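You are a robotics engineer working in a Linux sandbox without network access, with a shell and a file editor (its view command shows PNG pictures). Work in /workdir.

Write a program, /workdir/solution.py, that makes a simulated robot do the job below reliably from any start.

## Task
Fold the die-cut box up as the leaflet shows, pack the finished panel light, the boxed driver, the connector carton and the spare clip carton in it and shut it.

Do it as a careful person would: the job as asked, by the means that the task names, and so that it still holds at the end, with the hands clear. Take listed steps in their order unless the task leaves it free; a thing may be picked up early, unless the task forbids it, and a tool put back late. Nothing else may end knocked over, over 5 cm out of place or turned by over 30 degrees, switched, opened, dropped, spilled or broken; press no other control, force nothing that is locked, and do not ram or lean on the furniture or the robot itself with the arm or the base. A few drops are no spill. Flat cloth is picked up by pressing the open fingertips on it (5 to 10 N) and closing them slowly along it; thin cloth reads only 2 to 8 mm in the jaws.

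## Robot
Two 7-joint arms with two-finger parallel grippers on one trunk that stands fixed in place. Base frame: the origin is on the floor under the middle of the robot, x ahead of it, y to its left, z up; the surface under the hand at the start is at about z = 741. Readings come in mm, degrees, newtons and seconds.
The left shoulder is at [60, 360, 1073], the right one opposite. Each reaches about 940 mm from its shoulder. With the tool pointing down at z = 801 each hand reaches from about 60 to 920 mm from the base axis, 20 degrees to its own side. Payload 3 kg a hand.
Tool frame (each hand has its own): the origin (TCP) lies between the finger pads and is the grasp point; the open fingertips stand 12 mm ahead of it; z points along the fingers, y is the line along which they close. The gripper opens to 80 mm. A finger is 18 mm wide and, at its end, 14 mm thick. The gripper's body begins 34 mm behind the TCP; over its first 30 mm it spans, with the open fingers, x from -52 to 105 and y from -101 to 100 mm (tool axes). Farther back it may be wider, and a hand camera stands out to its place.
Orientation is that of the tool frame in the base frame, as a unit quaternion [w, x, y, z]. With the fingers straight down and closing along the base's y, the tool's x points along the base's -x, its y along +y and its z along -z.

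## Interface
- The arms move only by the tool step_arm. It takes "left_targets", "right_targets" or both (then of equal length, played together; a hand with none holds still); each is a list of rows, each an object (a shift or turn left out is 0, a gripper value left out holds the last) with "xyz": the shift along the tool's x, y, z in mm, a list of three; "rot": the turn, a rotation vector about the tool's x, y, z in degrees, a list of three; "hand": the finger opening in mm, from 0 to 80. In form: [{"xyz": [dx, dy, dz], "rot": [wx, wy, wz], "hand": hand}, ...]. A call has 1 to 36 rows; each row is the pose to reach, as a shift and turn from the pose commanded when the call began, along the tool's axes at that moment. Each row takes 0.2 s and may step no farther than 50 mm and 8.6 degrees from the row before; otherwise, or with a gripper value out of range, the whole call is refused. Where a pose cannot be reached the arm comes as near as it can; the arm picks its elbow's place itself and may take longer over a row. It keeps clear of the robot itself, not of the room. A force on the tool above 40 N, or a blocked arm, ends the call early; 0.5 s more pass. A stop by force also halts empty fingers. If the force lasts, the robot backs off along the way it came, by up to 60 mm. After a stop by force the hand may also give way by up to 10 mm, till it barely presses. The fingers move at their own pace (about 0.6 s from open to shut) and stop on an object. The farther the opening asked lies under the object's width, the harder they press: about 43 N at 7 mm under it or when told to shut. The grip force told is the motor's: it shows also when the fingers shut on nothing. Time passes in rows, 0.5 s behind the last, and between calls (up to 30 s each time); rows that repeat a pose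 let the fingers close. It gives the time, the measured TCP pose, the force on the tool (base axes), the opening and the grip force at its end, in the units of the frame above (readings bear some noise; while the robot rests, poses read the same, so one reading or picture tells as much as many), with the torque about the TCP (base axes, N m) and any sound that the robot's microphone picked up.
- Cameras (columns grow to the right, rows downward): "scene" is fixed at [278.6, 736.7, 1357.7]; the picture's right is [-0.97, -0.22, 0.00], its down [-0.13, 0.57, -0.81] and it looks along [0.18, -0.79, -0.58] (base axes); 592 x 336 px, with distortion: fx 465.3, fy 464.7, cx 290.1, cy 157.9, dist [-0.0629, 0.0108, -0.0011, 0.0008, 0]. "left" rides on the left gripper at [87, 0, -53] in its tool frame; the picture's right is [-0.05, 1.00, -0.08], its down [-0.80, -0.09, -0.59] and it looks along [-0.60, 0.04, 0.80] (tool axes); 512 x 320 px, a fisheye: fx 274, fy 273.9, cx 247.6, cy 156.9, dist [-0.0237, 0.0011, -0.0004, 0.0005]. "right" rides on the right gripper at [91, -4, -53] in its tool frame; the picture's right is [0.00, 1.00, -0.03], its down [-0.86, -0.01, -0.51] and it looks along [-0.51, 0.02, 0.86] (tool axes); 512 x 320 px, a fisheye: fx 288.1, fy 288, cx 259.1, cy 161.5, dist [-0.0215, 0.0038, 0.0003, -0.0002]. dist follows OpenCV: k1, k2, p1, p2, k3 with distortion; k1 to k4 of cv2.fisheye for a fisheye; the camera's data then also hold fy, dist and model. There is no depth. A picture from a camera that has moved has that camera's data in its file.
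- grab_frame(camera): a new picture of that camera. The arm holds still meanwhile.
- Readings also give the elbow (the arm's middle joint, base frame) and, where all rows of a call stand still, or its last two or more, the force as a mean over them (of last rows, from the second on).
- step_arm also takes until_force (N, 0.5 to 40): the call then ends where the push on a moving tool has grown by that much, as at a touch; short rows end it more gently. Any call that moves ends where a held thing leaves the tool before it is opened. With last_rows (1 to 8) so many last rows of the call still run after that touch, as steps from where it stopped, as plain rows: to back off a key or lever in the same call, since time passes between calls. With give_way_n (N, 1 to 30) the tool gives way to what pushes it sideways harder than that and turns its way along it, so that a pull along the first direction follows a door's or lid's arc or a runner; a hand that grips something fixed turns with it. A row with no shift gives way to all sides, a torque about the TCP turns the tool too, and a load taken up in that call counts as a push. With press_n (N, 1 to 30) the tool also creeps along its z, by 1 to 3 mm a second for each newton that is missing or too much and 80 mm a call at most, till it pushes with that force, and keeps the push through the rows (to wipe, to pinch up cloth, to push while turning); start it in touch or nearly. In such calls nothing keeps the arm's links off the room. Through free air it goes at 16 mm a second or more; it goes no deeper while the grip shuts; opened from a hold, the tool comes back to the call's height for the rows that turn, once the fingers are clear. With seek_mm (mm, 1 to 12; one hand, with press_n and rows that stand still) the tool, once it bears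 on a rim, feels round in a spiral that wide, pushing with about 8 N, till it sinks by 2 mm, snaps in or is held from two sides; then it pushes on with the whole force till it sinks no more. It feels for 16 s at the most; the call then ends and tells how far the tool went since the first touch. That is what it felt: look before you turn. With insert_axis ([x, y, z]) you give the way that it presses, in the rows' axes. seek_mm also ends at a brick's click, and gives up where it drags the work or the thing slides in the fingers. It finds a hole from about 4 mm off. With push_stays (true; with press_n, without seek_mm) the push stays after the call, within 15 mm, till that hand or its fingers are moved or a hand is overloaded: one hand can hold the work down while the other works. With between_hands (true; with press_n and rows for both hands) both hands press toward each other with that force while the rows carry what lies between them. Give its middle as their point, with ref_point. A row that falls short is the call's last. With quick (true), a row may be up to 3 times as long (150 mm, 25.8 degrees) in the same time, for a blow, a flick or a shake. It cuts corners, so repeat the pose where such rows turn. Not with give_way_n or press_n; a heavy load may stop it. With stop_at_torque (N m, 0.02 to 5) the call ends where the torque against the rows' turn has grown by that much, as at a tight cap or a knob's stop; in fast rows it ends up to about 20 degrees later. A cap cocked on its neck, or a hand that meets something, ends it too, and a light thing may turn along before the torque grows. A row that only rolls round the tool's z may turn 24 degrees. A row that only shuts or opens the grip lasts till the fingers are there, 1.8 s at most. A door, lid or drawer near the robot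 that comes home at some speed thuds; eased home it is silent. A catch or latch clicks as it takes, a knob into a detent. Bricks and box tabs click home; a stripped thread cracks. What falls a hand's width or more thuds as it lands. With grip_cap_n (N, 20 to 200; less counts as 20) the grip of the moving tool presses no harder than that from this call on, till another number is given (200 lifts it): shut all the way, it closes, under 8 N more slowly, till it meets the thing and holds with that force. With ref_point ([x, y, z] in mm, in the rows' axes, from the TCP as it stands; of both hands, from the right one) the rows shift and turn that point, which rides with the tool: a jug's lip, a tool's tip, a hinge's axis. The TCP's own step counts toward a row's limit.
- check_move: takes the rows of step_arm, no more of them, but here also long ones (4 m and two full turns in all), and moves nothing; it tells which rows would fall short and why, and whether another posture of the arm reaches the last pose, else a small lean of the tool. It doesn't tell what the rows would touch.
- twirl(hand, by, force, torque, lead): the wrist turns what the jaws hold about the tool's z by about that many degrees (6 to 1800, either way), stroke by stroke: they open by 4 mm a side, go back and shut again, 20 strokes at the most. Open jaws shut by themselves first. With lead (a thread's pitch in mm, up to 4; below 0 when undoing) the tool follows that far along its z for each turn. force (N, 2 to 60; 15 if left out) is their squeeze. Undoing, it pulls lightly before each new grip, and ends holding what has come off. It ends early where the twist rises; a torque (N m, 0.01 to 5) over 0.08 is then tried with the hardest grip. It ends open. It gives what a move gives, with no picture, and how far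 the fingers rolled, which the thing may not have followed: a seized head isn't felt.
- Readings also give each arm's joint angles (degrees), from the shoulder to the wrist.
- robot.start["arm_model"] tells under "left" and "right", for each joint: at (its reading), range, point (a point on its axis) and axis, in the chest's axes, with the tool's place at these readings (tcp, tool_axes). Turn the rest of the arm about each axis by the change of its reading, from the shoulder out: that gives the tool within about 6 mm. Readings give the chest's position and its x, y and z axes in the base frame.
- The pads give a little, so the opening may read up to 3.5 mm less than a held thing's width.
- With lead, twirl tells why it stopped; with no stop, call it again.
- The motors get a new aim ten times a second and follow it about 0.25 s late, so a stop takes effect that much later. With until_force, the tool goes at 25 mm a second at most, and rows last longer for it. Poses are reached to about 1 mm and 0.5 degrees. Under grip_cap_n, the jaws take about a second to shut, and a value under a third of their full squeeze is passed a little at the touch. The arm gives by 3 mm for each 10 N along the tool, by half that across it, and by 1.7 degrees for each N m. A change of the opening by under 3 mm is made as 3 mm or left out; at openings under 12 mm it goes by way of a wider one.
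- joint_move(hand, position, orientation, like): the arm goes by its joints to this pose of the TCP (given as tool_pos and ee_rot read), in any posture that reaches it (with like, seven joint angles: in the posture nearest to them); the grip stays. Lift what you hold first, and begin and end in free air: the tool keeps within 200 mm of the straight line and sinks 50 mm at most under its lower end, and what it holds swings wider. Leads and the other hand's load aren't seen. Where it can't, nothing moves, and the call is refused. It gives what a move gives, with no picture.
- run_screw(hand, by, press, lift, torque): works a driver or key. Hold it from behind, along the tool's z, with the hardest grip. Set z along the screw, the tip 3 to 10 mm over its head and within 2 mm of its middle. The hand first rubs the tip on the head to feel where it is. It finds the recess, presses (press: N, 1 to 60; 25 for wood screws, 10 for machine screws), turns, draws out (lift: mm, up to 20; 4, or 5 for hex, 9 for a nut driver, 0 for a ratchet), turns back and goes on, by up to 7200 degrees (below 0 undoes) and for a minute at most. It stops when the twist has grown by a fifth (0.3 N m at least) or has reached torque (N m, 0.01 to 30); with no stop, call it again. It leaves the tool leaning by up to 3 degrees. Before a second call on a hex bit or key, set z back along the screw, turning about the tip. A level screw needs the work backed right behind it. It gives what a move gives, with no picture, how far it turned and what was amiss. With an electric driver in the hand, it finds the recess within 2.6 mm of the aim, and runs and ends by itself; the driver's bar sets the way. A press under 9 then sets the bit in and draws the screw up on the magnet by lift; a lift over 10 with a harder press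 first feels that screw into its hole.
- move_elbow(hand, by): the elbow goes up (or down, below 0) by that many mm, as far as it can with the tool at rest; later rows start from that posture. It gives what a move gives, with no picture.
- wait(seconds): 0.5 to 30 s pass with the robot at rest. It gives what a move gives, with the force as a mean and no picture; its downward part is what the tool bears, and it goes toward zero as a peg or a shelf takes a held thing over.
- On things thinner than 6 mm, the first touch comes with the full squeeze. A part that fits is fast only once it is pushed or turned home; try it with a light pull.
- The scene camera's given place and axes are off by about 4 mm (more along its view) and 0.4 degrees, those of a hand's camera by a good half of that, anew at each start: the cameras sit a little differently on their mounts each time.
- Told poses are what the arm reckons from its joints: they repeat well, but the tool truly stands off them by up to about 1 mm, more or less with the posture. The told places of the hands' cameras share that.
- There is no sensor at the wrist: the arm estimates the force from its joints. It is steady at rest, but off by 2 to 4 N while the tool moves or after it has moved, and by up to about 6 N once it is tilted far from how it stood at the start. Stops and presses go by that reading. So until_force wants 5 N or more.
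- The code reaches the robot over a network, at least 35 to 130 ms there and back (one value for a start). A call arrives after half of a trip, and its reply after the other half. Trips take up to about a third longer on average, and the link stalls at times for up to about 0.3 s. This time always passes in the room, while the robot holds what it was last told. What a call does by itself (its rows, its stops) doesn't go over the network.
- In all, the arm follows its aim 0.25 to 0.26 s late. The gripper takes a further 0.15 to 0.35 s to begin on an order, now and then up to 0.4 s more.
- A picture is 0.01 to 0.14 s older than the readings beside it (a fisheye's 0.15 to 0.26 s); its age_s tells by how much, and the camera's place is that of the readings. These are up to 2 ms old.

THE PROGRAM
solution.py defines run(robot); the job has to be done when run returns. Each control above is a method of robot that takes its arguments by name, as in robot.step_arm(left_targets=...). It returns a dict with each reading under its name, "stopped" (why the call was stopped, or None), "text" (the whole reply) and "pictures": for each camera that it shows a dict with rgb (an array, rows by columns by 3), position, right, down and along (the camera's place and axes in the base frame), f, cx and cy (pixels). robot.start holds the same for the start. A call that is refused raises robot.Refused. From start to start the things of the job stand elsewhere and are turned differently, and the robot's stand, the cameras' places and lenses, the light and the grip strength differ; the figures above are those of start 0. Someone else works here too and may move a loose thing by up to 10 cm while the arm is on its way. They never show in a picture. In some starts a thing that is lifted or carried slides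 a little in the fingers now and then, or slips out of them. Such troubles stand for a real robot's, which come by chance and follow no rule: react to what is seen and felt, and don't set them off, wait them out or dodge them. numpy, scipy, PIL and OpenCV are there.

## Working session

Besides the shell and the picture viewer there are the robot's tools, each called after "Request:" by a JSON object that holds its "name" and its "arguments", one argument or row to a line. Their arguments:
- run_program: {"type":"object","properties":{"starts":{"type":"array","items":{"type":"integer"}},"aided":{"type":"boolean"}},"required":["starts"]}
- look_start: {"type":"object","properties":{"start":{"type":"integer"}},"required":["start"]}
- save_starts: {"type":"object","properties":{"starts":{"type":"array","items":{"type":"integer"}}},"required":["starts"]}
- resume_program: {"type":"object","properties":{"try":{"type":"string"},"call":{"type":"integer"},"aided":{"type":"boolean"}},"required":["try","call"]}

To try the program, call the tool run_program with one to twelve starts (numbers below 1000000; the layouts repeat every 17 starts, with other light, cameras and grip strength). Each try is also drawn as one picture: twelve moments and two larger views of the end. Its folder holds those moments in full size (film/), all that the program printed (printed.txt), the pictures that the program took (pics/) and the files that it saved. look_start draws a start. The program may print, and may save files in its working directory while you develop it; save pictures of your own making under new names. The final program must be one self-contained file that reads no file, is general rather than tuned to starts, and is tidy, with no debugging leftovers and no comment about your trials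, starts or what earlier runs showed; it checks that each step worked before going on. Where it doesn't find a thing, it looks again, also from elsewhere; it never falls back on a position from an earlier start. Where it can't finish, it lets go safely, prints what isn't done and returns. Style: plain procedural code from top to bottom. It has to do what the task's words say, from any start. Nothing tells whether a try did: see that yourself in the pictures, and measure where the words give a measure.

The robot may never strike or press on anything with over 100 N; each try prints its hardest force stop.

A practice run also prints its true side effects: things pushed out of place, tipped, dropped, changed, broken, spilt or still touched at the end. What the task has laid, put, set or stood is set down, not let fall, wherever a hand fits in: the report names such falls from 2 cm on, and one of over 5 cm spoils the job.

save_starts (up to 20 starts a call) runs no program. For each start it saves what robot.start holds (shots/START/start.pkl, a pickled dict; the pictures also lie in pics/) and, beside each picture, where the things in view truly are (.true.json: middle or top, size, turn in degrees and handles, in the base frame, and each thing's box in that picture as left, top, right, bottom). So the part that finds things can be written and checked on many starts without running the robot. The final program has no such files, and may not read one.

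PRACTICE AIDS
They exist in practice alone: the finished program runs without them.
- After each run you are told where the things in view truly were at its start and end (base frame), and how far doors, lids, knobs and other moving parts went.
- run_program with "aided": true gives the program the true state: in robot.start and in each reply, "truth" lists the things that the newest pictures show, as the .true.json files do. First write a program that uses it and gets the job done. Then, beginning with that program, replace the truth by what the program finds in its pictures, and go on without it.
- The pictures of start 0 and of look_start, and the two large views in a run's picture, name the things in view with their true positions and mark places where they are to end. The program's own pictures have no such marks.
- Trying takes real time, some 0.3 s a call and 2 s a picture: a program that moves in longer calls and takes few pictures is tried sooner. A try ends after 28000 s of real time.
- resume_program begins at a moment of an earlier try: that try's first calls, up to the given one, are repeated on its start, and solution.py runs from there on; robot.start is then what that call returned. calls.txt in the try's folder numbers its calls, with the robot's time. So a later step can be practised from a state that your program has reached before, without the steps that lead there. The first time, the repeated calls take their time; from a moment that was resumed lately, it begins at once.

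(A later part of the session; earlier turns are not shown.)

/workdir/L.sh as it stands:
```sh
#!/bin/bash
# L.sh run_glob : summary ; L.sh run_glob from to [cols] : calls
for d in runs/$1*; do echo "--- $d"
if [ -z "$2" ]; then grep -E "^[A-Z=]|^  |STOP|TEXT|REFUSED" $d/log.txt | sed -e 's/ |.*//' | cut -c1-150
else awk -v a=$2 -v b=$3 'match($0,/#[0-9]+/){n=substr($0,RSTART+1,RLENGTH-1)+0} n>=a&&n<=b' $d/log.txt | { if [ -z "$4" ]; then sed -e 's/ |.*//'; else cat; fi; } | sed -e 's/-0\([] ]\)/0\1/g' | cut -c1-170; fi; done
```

Request:
{"name": "run_program", "arguments": {
  "starts": [3,12,15],
  "aided": true
}}

```text
start 3: the program ran to its end; ended at 643 s after 334 calls; force stops 4, the hardest at 50 N; side effects: pz box roll is still touched; pz box inner is still touched; picture: runs/071_start3/film.png
truly, at the start (base frame, mm): die-cut box middle [662.0, 85.0, 740.0], turned 171.0 degrees; finished panel light middle [669.0, 366.0, 827.0], turned 3.0 degrees; die-cut box inside top [661.0, 83.0, 742.0], turned 171.0 degrees; boxed driver middle [934.0, -261.0, 750.0], turned 78.0 degrees; connector carton middle [757.0, -503.0, 749.0], turned -8.0 degrees; spare clip carton middle [749.0, -401.0, 749.0], turned 81.0 degrees; spring clip middle [596.0, 357.0, 827.0], turned to -0.0 degrees (shut 0.0, open 140.0); die-cut box right side middle [517.0, 107.0, 740.0], turned to 0.0 degrees (shut 90.0, open 0.0); die-cut box right front ear middle [536.0, 229.0, 740.0], turned to 0.0 degrees (shut 90.0, open 0.0); die-cut box front wall middle [681.0, 208.0, 740.0], turned to -0.0 degrees (shut 90.0, open 0.0); die-cut box wall top middle [685.0, 237.0, 740.0], turned to -0.0 degrees (shut 90.0, open 0.0); die-cut box inner wall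 middle [690.0, 266.0, 740.0], turned to -0.0 degrees (shut 90.0, open 0.0); spring clip middle [741.0, 364.0, 827.0], turned to -0.0 degrees (shut 0.0, open 140.0); die-cut box right lid wing middle [490.0, -138.0, 740.0], turned to 0.0 degrees (shut 90.0, open 0.0); die-cut box lid flap middle [607.0, -269.0, 740.0], turned to 0.0 degrees (shut 90.0, open 0.0); die-cut box right back ear middle [498.0, -15.0, 740.0], turned to 0.0 degrees (shut 90.0, open 0.0)
truly, at the end (base frame, mm): die-cut box middle [625.0, 22.0, 740.0], turned 168.0 degrees; finished panel light middle [669.0, 366.0, 827.0], turned 3.0 degrees; die-cut box inside top [625.0, 20.0, 742.0], turned 168.0 degrees; boxed driver middle [934.0, -261.0, 750.0], turned 78.0 degrees; connector carton middle [757.0, -503.0, 749.0], turned -8.0 degrees; spare clip carton middle [749.0, -401.0, 749.0], turned 81.0 degrees; die-cut box inner wall middle [640.0, 93.0, 803.0], turned to 7.0 degrees (shut 90.0, open 0.0); die-cut box wall top middle [646.0, 121.0, 794.0], turned to 74.5 degrees (shut 90.0, open 0.0); die-cut box front wall middle [646.0, 121.0, 767.0], turned to 82.5 degrees (shut 90.0, open 0.0); die-cut box left front ear middle [736.0, 90.0, 771.0], turned to 98.3 degrees (shut 90.0, open 0.0); die-cut box right front ear middle [549.0, 127.0, 771.0], turned to 103.6 degrees (shut 90.0, open 0.0); die-cut box left side middle [746.0, -4.0, 767.0], turned to 81.9 degrees (shut 90.0, open 0.0); die-cut box right side middle [504.0, 47.0, 767.0], turned to 79.8 degrees (shut 90.0, open 0.0); die-cut box left back ear middle [699.0, -87.0, 771.0], turned to 95.5 degrees (shut 90.0, open 0.0); die-cut box right back ear middle [513.0, -48.0, 772.0], turned to 95.7 degrees (shut 90.0, open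 0.0); die-cut box back wall middle [600.0, -100.0, 740.0], turned to -0.0 degrees (shut 90.0, open 0.0)
truly, parts that move: spring clip turns from 0 (shut) to 140 (open) degrees: -0 at the start, -0 to -0 on the way, -0 at the end; die-cut box right side turns from 90 (shut) to 0 (open) degrees: 0 at the start, 0 to 144.9 on the way, 79.8 at the end; die-cut box right front ear turns from 90 (shut) to 0 (open) degrees: 0 at the start, -22 to 172 on the way, 103.6 at the end; die-cut box front wall turns from 90 (shut) to 0 (open) degrees: -0 at the start, -0 to 90.1 on the way, 82.5 at the end; die-cut box wall top turns from 90 (shut) to 0 (open) degrees: -0 at the start, -7.7 to 78.9 on the way, 74.5 at the end; die-cut box inner wall turns from 90 (shut) to 0 (open) degrees: -0 at the start, -7.4 to 16.2 on the way, 7 at the end; spring clip turns from 0 (shut) to 140 (open) degrees: -0 at the start, -0 to -0 on the way, -0 at the end; die-cut box right lid wing turns from 90 (shut) to 0 (open) degrees: 0 at the start, 0 to 0 on the way, 0 at the end

start 12: the program ran to its end; ended at 659 s after 345 calls; force stops 1, the hardest at 44 N; side effects: pz box inner is still touched; picture: runs/071_start12/film.png
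truly, at the start (base frame, mm): die-cut box middle [546.0, 13.0, 733.0], turned 170.0 degrees; finished panel light middle [522.0, 382.0, 820.0], turned 4.0 degrees; die-cut box inside top [545.0, 11.0, 734.0], turned 170.0 degrees; boxed driver middle [453.0, -428.0, 742.0], turned -17.0 degrees; connector carton middle [631.0, -510.0, 741.0], turned -179.0 degrees; spare clip carton middle [709.0, -329.0, 741.0], turned -95.0 degrees; die-cut box right side middle [402.0, 37.0, 733.0], turned to 0.0 degrees (shut 90.0, open 0.0); die-cut box right front ear middle [423.0, 159.0, 733.0], turned to 0.0 degrees (shut 90.0, open 0.0); die-cut box front wall middle [567.0, 135.0, 733.0], turned to -0.0 degrees (shut 90.0, open 0.0); die-cut box wall top middle [572.0, 165.0, 733.0], turned to -0.0 degrees (shut 90.0, open 0.0); die-cut box inner wall middle [577.0, 194.0, 733.0], turned to -0.0 degrees (shut 90.0, open 0.0); die-cut box right back ear middle [381.0, -85.0, 733.0], turned to 0.0 degrees (shut 90.0, open 0.0); die-cut box back wall middle [525.0, -110.0, 733.0], turned to -0.0 degrees (shut 90.0, open 0.0); die-cut box lid middle [505.0, -227.0, 733.0], turned to 0.0 degrees (shut 90.0, open 0.0); die-cut box lid flap middle [486.0, -340.0, 733.0], turned to 0.0 degrees (shut 90.0, open 0.0); spring clip middle [450.0, 371.0, 819.0], turned to -0.0 degrees (shut 0.0, open 140.0)
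truly, at the end (base frame, mm): die-cut box middle [483.0, 8.0, 733.0], turned 168.0 degrees; finished panel light middle [522.0, 382.0, 820.0], turned 4.0 degrees; die-cut box inside top [483.0, 6.0, 734.0], turned 168.0 degrees; boxed driver middle [453.0, -468.0, 742.0], turned -17.0 degrees; connector carton middle [631.0, -510.0, 741.0], turned -179.0 degrees; spare clip carton middle [736.0, -381.0, 741.0], turned -95.0 degrees; die-cut box inner wall middle [504.0, 104.0, 784.0], turned to 7.3 degrees (shut 90.0, open 0.0); die-cut box wall top middle [510.0, 132.0, 776.0], turned to 104.8 degrees (shut 90.0, open 0.0); die-cut box front wall middle [507.0, 119.0, 754.0], turned to 52.1 degrees (shut 90.0, open 0.0); die-cut box left front ear middle [593.0, 73.0, 761.0], turned to 104.9 degrees (shut 90.0, open 0.0); die-cut box right front ear middle [410.0, 111.0, 762.0], turned to 105.8 degrees (shut 90.0, open 0.0); die-cut box left side middle [602.0, -18.0, 759.0], turned to 85.5 degrees (shut 90.0, open 0.0); die-cut box right side middle [364.0, 33.0, 759.0], turned to 85.2 degrees (shut 90.0, open 0.0); die-cut box left back ear middle [555.0, -101.0, 762.0], turned to 95.2 degrees (shut 90.0, open 0.0); die-cut box right back ear middle [374.0, -63.0, 762.0], turned to 94.1 degrees (shut 90.0, open 0.0); die-cut box back wall middle [457.0, -114.0, 733.0], turned to -0.0 degrees (shut 90.0, open 0.0)
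truly, parts that move: die-cut box right side turns from 90 (shut) to 0 (open) degrees: 0 at the start, 0 to 144.9 on the way, 85.2 at the end; die-cut box right front ear turns from 90 (shut) to 0 (open) degrees: 0 at the start, -22 to 172 on the way, 105.8 at the end; die-cut box front wall turns from 90 (shut) to 0 (open) degrees: -0 at the start, -0.1 to 91.4 on the way, 52.1 at the end; die-cut box wall top turns from 90 (shut) to 0 (open) degrees: -0 at the start, -14.8 to 105.2 on the way, 104.8 at the end; die-cut box inner wall turns from 90 (shut) to 0 (open) degrees: -0 at the start, -8.7 to 16.6 on the way, 7.3 at the end; die-cut box right back ear turns from 90 (shut) to 0 (open) degrees: 0 at the start, -21.9 to 172 on the way, 94.1 at the end; die-cut box back wall turns from 90 (shut) to 0 (open) degrees: -0 at the start, -0.2 to 4.7 on the way, -0 at the end; die-cut box lid turns from 90 (shut) to 0 (open) degrees: 0 at the start, 0 to 0.2 on the way, 0 at the end

start 15: the program ran to its end; ended at 591 s after 303 calls; force stops 0; side effects: pz box front is still touched; pz box inner is still touched; picture: runs/071_start15/film.png
truly, at the start (base frame, mm): die-cut box middle [572.0, -99.0, 741.0], turned -179.0 degrees; finished panel light middle [630.0, 195.0, 828.0], turned -3.0 degrees; die-cut box inside top [572.0, -101.0, 743.0], turned -179.0 degrees; boxed driver middle [501.0, -583.0, 751.0], turned -101.0 degrees; connector carton middle [890.0, -531.0, 750.0], turned -8.0 degrees; spare clip carton middle [730.0, -548.0, 750.0], turned 178.0 degrees; spring clip middle [702.0, 186.0, 828.0], turned to -0.0 degrees (shut 0.0, open 140.0); die-cut box left front ear middle [715.0, 27.0, 741.0], turned to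 -0.0 degrees (shut 90.0, open 0.0); die-cut box front wall middle [569.0, 25.0, 741.0], turned to -0.0 degrees (shut 90.0, open 0.0); die-cut box wall top middle [569.0, 55.0, 741.0], turned to -0.0 degrees (shut 90.0, open 0.0); spring clip middle [557.0, 193.0, 828.0], turned to -0.0 degrees (shut 0.0, open 140.0); die-cut box left side middle [718.0, -97.0, 741.0], turned to 0.0 degrees (shut 90.0, open 0.0); die-cut box inner wall middle [568.0, 84.0, 741.0], turned to -0.0 degrees (shut 90.0, open 0.0); die-cut box left back ear middle [720.0, -220.0, 741.0], turned to 0.0 degrees (shut 90.0, open 0.0); die-cut box right front ear middle [423.0, 22.0, 741.0], turned to 0.0 degrees (shut 90.0, open 0.0); die-cut box back wall middle [574.0, -224.0, 741.0], turned to -0.0 degrees (shut 90.0, open 0.0)
truly, at the end (base frame, mm): die-cut box middle [544.0, -150.0, 741.0], turned 170.0 degrees; finished panel light middle [630.0, 195.0, 828.0], turned -3.0 degrees; die-cut box inside top [543.0, -151.0, 743.0], turned 170.0 degrees; boxed driver middle [496.0, -633.0, 751.0], turned -102.0 degrees; connector carton middle [890.0, -531.0, 750.0], turned -8.0 degrees; spare clip carton middle [730.0, -548.0, 750.0], turned 178.0 degrees; die-cut box wall top middle [560.0, -56.0, 794.0], turned to 95.7 degrees (shut 90.0, open 0.0); die-cut box inner wall middle [557.0, -73.0, 772.0], turned to 52.5 degrees (shut 90.0, open 0.0); die-cut box front wall middle [561.0, -53.0, 768.0], turned to 88.5 degrees (shut 90.0, open 0.0); die-cut box right front ear middle [471.0, -41.0, 768.0], turned to 89.7 degrees (shut 90.0, open 0.0); die-cut box right side middle [426.0, -129.0, 768.0], turned to 89.9 degrees (shut 90.0, open 0.0); die-cut box left side middle [661.0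, -170.0, 768.0], turned to 89.9 degrees (shut 90.0, open 0.0); die-cut box right back ear middle [438.0, -224.0, 768.0], turned to 93.9 degrees (shut 90.0, open 0.0); die-cut box left back ear middle [616.0, -256.0, 768.0], turned to 93.6 degrees (shut 90.0, open 0.0); die-cut box back wall middle [522.0, -272.0, 741.0], turned to -0.0 degrees (shut 90.0, open 0.0); die-cut box lid middle [501.0, -389.0, 741.0], turned to 0.0 degrees (shut 90.0, open 0.0)
truly, parts that move: spring clip turns from 0 (shut) to 140 (open) degrees: -0 at the start, -0 to -0 on the way, -0 at the end; die-cut box left front ear turns from 90 (shut) to 0 (open) degrees: -0 at the start, -22.4 to 172 on the way, 89.8 at the end; die-cut box front wall turns from 90 (shut) to 0 (open) degrees: -0 at the start, -0 to 91.6 on the way, 88.5 at the end; die-cut box wall top turns from 90 (shut) to 0 (open) degrees: -0 at the start, -0 to 95.7 on the way, 95.7 at the end; spring clip turns from 0 (shut) to 140 (open) degrees: -0 at the start, -0 to -0 on the way, -0 at the end; die-cut box left side turns from 90 (shut) to 0 (open) degrees: 0 at the start, 0 to 145 on the way, 89.9 at the end; die-cut box inner wall turns from 90 (shut) to 0 (open) degrees: -0 at the start, -8.2 to 52.5 on the way, 52.5 at the end; die-cut box left back ear turns from 90 (shut) to 0 (open) degrees: 0 at the start, -22.4 to 172 on the way, 93.6 at the end
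```

```bash
cd /workdir && wc -l s1.py s2.py s3.py s4.py dev.py && ./L.sh 071
```

```text
  269 s1.py
  429 s2.py
  549 s3.py
  204 s4.py
  121 dev.py
 1572 total
--- runs/071_start12
== #0 survey t=0 real=0
FIND lamp 523 383 817 err[0.7 0.7 -3.5 0.3]
FIND boxed dri [452 -431] 163 h22 s1.09 err[-1.4 -3.2 -0]
FIND connector [631 -515] 0 h20 s1.10 err[-0.3 -5.0 -1]
FIND spare cli [709 -331] 85 h20 s0.95 err[-0.1 -2.3 0]
== #18 clear_work_place t=17 real=24
== #26 set_aside spare clip carton t=40 real=41
FIND spare cli [708 -331] 85 h20 s0.94 err[-1.3 -1.6 -0]
== #39 set_aside boxed driver t=68 real=69
FIND boxed dri [451 -430] 163 h22 s0.99 err[-1.6 -1.7 -0]
== #51 slide_blank t=93 real=94
LOOK #59 blank [547 10 731 -8.8] err[1.5 -2.2 0.0 0.8]  
LOOK #80 blank [494 19 731 -11.4] err[2.3 -2.4 0.1 0.8]  
LOOK #101 blank [485 21 731 -9.9] err[1.9 -2.1 0.2 0.8]  
== #101 check_cameras t=176 real=184
LOOK #119 cal [484 23 731 -10.5]   
  mount 2.03 -0.72 -3.83 0.18 -0.06 -0.07 / 0.77 2.26 1.52 -0.13 0.27 -0.14
== #119 fold_sides t=207 real=212
== #119 stand_up side -1 53.3 6.3 78 t=207 real=212
LOOK #136 l 0.98 [485 25 731 -11.0] err[-1.2 0.7 0.2 -0.0] ns=41(42) 
LOOK #148 l 0.89 [486 25 731 -11.3] err[0.1 0.2 0.2 -0.2] ns=83(83) nfe=-6 nbe=-6 
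LOOK #160 lr 0.87 [485 25 731 -10.7] err[1.3 0.6 0.2 0.4]  
== #160 stand_up side 1 53.3 6.3 78 t=293 real=333
LOOK #178 r 1.00 [482 24 731 -11.4] err[-0.4 -0.3 0.2 0.3] fs=10(12) ns=83 nfe=-6 nbe=-6 
LOOK #189 r 1.00 [482 23 731 -11.6] err[-0.3 -0.5 0.2 0.2] fs=42(43) ns=83 nfe=-6 nbe=-6 
LOOK #201 r 0.82 [481 23 731 -11.7] err[-1.1 -0.7 0.2 0.1] fs=84(83) ffe=-7 fbe=-7 ns=83 nfe=-6 nbe=-6 
LOOK #212 lr 0.84 [484 23 731 -11.5] err[1.9 0.2 0.2 0.4] ffe=-7 fbe=-7 
== #212 fold_ears t=400 real=486
== #217 fold_ear 1 1 t=410 real=496
LOOK #230 l 0.92 [483 23 731 -11.5] err[1.3 0.2 0.2 0.2] fs=79(78) ffe=94(95) fbe=-7 nbe=-6 
== #230 fold_ear -1 1 t=440 real=546
LOOK #243 l 0.93 [485 24 731 -11.6] err[1.6 1.1 0.2 0.2] fbe=-7 ns=80(78) nfe=94(94) nbe=-6 
LOOK #253 lr 0.89 [485 23 731 -11.5] err[1.6 0.5 0.2 0.3] ffe=94 fbe=-7 
== #258 fold_ear 1 -1 t=491 real=619
LOOK #271 r 0.74 [484 24 731 -12.0] err[0.4 0.8 0.2 0.0] fs=79(79) ffe=94 fbe=95(96) ns=80 nfe=94 
== #271 fold_ear -1 -1 t=523 real=673
LOOK #284 r 0.78 [485 25 731 -11.6] err[0.3 2.0 0.2 0.2] fs=79 ffe=94 ns=80(78) nfe=94 nbe=94(94) 
LOOK #295 lr 0.84 [485 23 731 -11.4] err[1.0 0.1 0.2 0.5] ffe=94 fbe=95 
== #295 fold_front t=566 real=739
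LOOK #311 l 0.93 [485 25 731 -11.6] err[0.3 0.6 0.2 0.3] fro=-0(1) led=32(31) inn=4 fs=79 ffe=94 fbe=95 ns=80 nfe=94 nbe=94 
LOOK #321 l 0.94 [486 26 731 -11.6] err[-0.4 0.5 0.2 0.0] fro=27(29) led=37(34) inn=5 fs=79 ffe=94 fbe=95 ns=80 nfe=94 nbe=94 
LOOK #331 l 0.94 [487 27 731 -11.3] err[0.8 0.4 0.2 0.2] fro=43(37) led=9(16) fs=79 ffe=94 fbe=95 ns=80 nfe=94 nbe=94  OVERANGLE OVERANGLE
== #331 roll_front t=637 real=845
 #342 roll_fron l [3.0 80.1 68.4] e[3 -8 26] F[1 -0 1] w32.7/0.1 o[-2 -0 1] STOP in row 12 (left hand): the force on the tool passed its limit at 44 N
FAIL Stuck('the inner wall jammed') roll_front:1103 < fold_front:1132 < rest:1557
LOOK #345 end [487 27 731 -11.3] err[-0.5 19.9 0.2 0.6] fro=52 led=105 inn=7 fs=86 ffe=105 fbe=95 ns=85 nfe=106 nbe=94 
  end finished  [-35 355 89] yaw 15 tilt 92
  end boxed dri [64 -492 11] yaw -6 tilt 0
  end connector [247 -498 10] yaw -168 tilt 0
  end spare cli [325 -351 10] yaw -84 tilt 0
--- runs/071_start15
== #0 survey t=0 real=0
FIND lamp 633 194 828 err[2.5 -1.1 -0.4 1.3]
FIND boxed dri [496 -584] 79 h22 s1.10 err[-4.7 -1.0 -0]
FIND connector [885 -533] -9 h20 s1.10 err[-4.9 -1.9 -1]
FIND spare cli [726 -549] -1 h20 s1.00 err[-4.1 -1.4 1]
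== #18 clear_work_place t=20 real=25
== #26 set_aside boxed driver t=44 real=44
FIND boxed dri [497 -585] 79 h22 s0.96 err[-4.5 -1.6 -0]
== #39 slide_blank t=74 real=71
LOOK #47 blank [572 -101 739 1.4] err[0.1 -2.0 -0.7 0.4]  
LOOK #68 blank [542 -149 739 -8.2] err[1.3 -1.9 -0.6 0.4]  
== #68 check_cameras t=120 real=123
LOOK #86 cal [541 -147 739 -8.9]   
  mount 2.43 -0.97 0.72 0.05 -0.08 0.15 / 1.95 2.09 -0.96 -0.20 0.03 0.21
== #86 fold_sides t=152 real=151
== #86 stand_up side -1 53.3 6.3 78 t=152 real=151
LOOK #102 l 1.00 [542 -146 739 -9.5] err[-0.3 -0.5 -0.6 -0.5] ns=42(42) 
LOOK #114 l 0.89 [544 -146 739 -9.7] err[1.0 -1.0 -0.6 -0.6] ns=83(84) nfe=-7 nbe=-7 
LOOK #126 lr 0.87 [541 -145 739 -9.3] err[1.0 -0.3 -0.6 -0.2]  
== #126 stand_up side 1 53.3 6.3 78 t=235 real=264
LOOK #144 r 1.00 [541 -148 739 -9.9] err[0.4 0.5 -0.6 -0.2] fs=9(10) ns=83 nfe=-7 nbe=-7 
LOOK #155 r 1.00 [541 -148 739 -10.1] err[0.9 1.0 -0.6 -0.3] fs=44(44) ns=83 nfe=-7 nbe=-7 
LOOK #167 r 0.81 [540 -148 739 -10.2] err[-0.5 0.5 -0.6 -0.3] fs=84(83) ffe=-7 fbe=-7 ns=83 nfe=-7 nbe=-7 
LOOK #178 lr 0.81 [541 -149 739 -9.9] err[1.9 -1.0 -0.6 -0.1] ffe=-7 fbe=-7 
== #178 fold_ears t=341 real=417
== #183 fold_ear 1 1 t=352 real=427
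LOOK #197 l 0.88 [542 -149 739 -9.9] err[1.4 -0.2 -0.6 -0.2] fs=79(79) ffe=96(97) fbe=-7 nbe=-7 
== #197 fold_ear -1 1 t=385 real=484
 #205 fold_ear l [-118.7 68.5 35.8] e[0 0 -0] F[0 1 -0] w10.3/1.7 o[1 0 16] STOP in row 24 (left hand): the held thing left the tool; the commanded po
LOOK #210 l 0.96 [543 -150 739 -10.2] err[1.1 -1.6 -0.6 -0.3] fbe=-7 ns=80(79) nfe=95(97) nbe=-7 
LOOK #220 lr 0.87 [543 -149 739 -10.0] err[1.6 -0.6 -0.6 -0.1] ffe=96 fbe=-7 
== #225 fold_ear 1 -1 t=437 real=560
LOOK #238 r 0.58 [540 -150 739 -9.3] err[-1.8 -1.1 -0.6 0.7] fs=79(77) ffe=96 fbe=94(93) ns=80 nfe=95 
== #238 fold_ear -1 -1 t=470 real=616
LOOK #251 r 0.68 [541 -149 739 -10.4] err[-0.8 -0.4 -0.6 -0.3] fs=79 ffe=96 ns=79(80) nfe=95 nbe=94(93) 
LOOK #262 lr 0.82 [543 -150 739 -10.3] err[0.6 -0.6 -0.6 -0.3] ffe=96 fbe=94 
== #262 fold_front t=514 real=684
LOOK #279 l 0.82 [543 -150 739 -10.3] err[-0.8 -0.1 -0.6 -0.2] fro=-0(2) led=31(31) inn=5 fs=79 ffe=96 fbe=94 ns=79 nfe=95 nbe=94 
LOOK #289 l 0.82 [543 -149 739 -10.2] err[-0.6 -0.1 -0.6 -0.3] fro=43(46) led=25(18) fs=79 ffe=96 fbe=94 ns=79 nfe=95 nbe=94  OVERANGLE
== #289 roll_front t=567 real=757
 #300 roll_fron l [-0.0 87.4 45.4] e[-0 -1 3] F[1 -0 1] w23.0/2.1 o[2 0 2] STOP in row 20 (left hand): the held thing left the tool; the commanded pos
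FAIL Stuck('the inner wall jammed') roll_front:1103 < fold_front:1132 < rest:1557
LOOK #303 end [543 -149 739 -10.2] err[-0.7 0.5 -0.6 -0.0] fro=88 led=96 inn=52 fs=90 ffe=90 fbe=94 ns=90 nfe=90 nbe=94 
  end finished  [25 354 89] yaw 7 tilt 92
  end boxed dri [39 -485 12] yaw -92 tilt 0
  end connector [409 -314 11] yaw 2 tilt 0
  end spare cli [255 -360 11] yaw 188 tilt 0
--- runs/071_start3
== #0 survey t=0 real=0
FIND lamp 670 365 826 err[1.3 -1.5 -0.6 0.6]
FIND boxed dri [938 -263] 87 h22 s0.93 err[4.4 -1.9 9]
FIND connector [758 -502] -8 h20 s1.10 err[1.2 0.9 -0]
FIND spare cli [749 -401] 81 h20 s1.06 err[0.5 0.0 -0]
== #18 clear_work_place t=17 real=23
== #26 slide_blank t=40 real=41
LOOK #32 blank [661 85 738 -8.6] err[-1.3 0.6 -0.7 0.3]  
LOOK #53 blank [615 23 739 -9.9] err[-0.9 0.3 -0.4 0.2]  
== #53 check_cameras t=84 real=95
LOOK #71 cal [616 23 739 -10.2]   
  mount 1.00 -0.17 -1.59 -0.12 0.17 -0.08 / 0.49 1.24 -3.67 0.11 -0.04 -0.01
== #71 fold_sides t=116 real=122
== #71 stand_up side -1 53.3 6.3 78 t=116 real=122
LOOK #87 l 0.98 [617 25 739 -10.8] err[-0.9 0.1 -0.4 -0.3] ns=42(43) 
LOOK #99 l 0.90 [618 25 739 -10.9] err[0.6 0.1 -0.4 -0.3] ns=83(84) nfe=-6 nbe=-6 
LOOK #111 lr 0.87 [615 25 739 -10.5] err[0.2 0.3 -0.4 -0.0]  
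== #111 stand_up side 1 53.3 6.3 78 t=197 real=232
LOOK #126 r 1.00 [618 22 739 -10.8] err[1.5 0.1 -0.4 0.2] fs=0(6) ns=83 nfe=-6 nbe=-6  OVERANGLE
 #134 lift_edge r [136.7 -13.1 18.1] e[28 -3 -35] F[2 3 3] w60.2/0.4 o[-3 2 4] STOP in row 4 (left hand): the force on the tool passed its limit at 40
LOOK #138 r 1.00 [613 22 739 -11.7] err[1.5 0.2 -0.4 0.3] fs=1(7) ns=83 nfe=-6 nbe=-6  OVERANGLE
LOOK #154 r 1.00 [613 19 739 -12.7] err[1.6 -0.1 -0.4 0.1] fs=45(46) ns=83 nfe=-6 nbe=-6 
LOOK #166 r 0.90 [612 20 739 -12.9] err[-0.0 0.8 -0.4 0.2] fs=82(82) ffe=-3 fbe=-3 ns=83 nfe=-6 nbe=-6 
LOOK #177 lr 0.85 [613 19 739 -12.6] err[1.3 -0.1 -0.4 0.4] ffe=-3 fbe=-3 
== #177 fold_ears t=327 real=417
== #183 fold_ear 1 1 t=339 real=429
 #191 fold_ear l [115.7 68.1 35.5] e[-3 0 -1] F[-1 1 -0] w7.5/12.1 o[-1 2 3] STOP in row 22 (right hand): the force on the tool passed its limit at 40
LOOK #196 l 0.88 [616 17 739 -12.7] err[0.1 -0.2 -0.4 -0.0] fs=80(79) ffe=93(94) fbe=-3 nbe=-6 
== #196 fold_ear -1 1 t=374 real=490
 #209 fold_ear l [-117.8 67.6 36.1] e[1 -0 0] F[0 -1 -3] w7.8/35.9 o[-4 1 17] STOP in row 24 (left hand): the held thing left the tool; the commanded 
LOOK #214 l 0.93 [618 18 739 -12.5] err[1.4 -0.2 -0.4 0.1] fbe=-3 ns=80(78) nfe=101(101) nbe=-6 
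LOOK #225 lr 0.88 [617 18 739 -12.2] err[1.5 0.2 -0.4 0.4] ffe=93 fbe=-3 
== #230 fold_ear 1 -1 t=440 real=584
 #238 fold_ear r [118.7 -68.3 35.1] e[-0 -0 -1] F[-4 2 3] w8.2/7.4 o[-3 -0 14] STOP in row 23 (right hand): the held thing left the tool; the commande
LOOK #243 r 0.53 [618 17 739 -12.3] err[-3.1 -2.5 -0.4 1.4] fs=80(77) ffe=93 fbe=96(95) ns=80 nfe=101 OVERRIDE
== #243 fold_ear -1 -1 t=471 real=640
LOOK #256 r 0.63 [620 19 739 -12.1] err[-0.2 2.0 -0.4 -0.3] fs=80 ffe=93 ns=78(76) nfe=101 nbe=96(91)  OVERANGLE
LOOK #267 lr 0.80 [619 18 739 -12.0] err[-0.8 0.4 -0.4 -0.1] ffe=93 fbe=96 
== #267 fold_front t=519 real=713
LOOK #284 l 0.95 [624 19 739 -11.8] err[0.8 0.1 -0.4 0.0] fro=-0(1) led=3(-1) fs=80 ffe=93 fbe=96 ns=78 nfe=101 nbe=96 
LOOK #295 l 0.95 [624 19 739 -11.8] err[1.1 -0.1 -0.4 0.0] fro=1(1) led=29(29) inn=4 fs=80 ffe=93 fbe=96 ns=78 nfe=101 nbe=96 
LOOK #305 l 0.97 [624 19 739 -11.8] err[1.3 0.2 -0.4 0.0] fro=32(32) led=37(36) inn=4 fs=80 ffe=93 fbe=96 ns=78 nfe=101 nbe=96 
 #311 crease_fr l [0.3 130.9 78.2] e[0 -2 -3] F[-2 1 -1] w39.8/0.0 o[-1 1 4] STOP in row 1 (right hand): the force on the tool passed its limit at 50 
LOOK #315 l 0.92 [622 20 739 -11.7] err[1.1 0.3 -0.4 -0.1] fro=42(29) led=16(32) fs=80 ffe=92 fbe=96 ns=78 nfe=100 nbe=96  OVERANGLE OVERANGLE
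== #315 roll_front t=613 real=851
 #331 roll_fron l [3.4 84.9 75.1] e[3 -3 33] F[-2 1 2] w39.8/0.9 o[-2 1 3] STOP in row 5 (left hand): the force on the tool passed its limit at 40 N (
FAIL Stuck('the inner wall jammed') roll_front:1103 < fold_front:1132 < rest:1557
LOOK #334 end [622 20 739 -11.7] err[-2.3 -1.9 -0.4 0.2] fro=82 led=74 inn=7 fs=82 ffe=98 fbe=96 ns=80 nfe=104 nbe=96 
  end finished  [-24 348 88] yaw 15 tilt 92
  end boxed dri [362 -212 11] yaw 90 tilt 0
  end connector [238 -485 10] yaw 4 tilt 0
  end spare cli [209 -387 10] yaw 93 tilt 0
```

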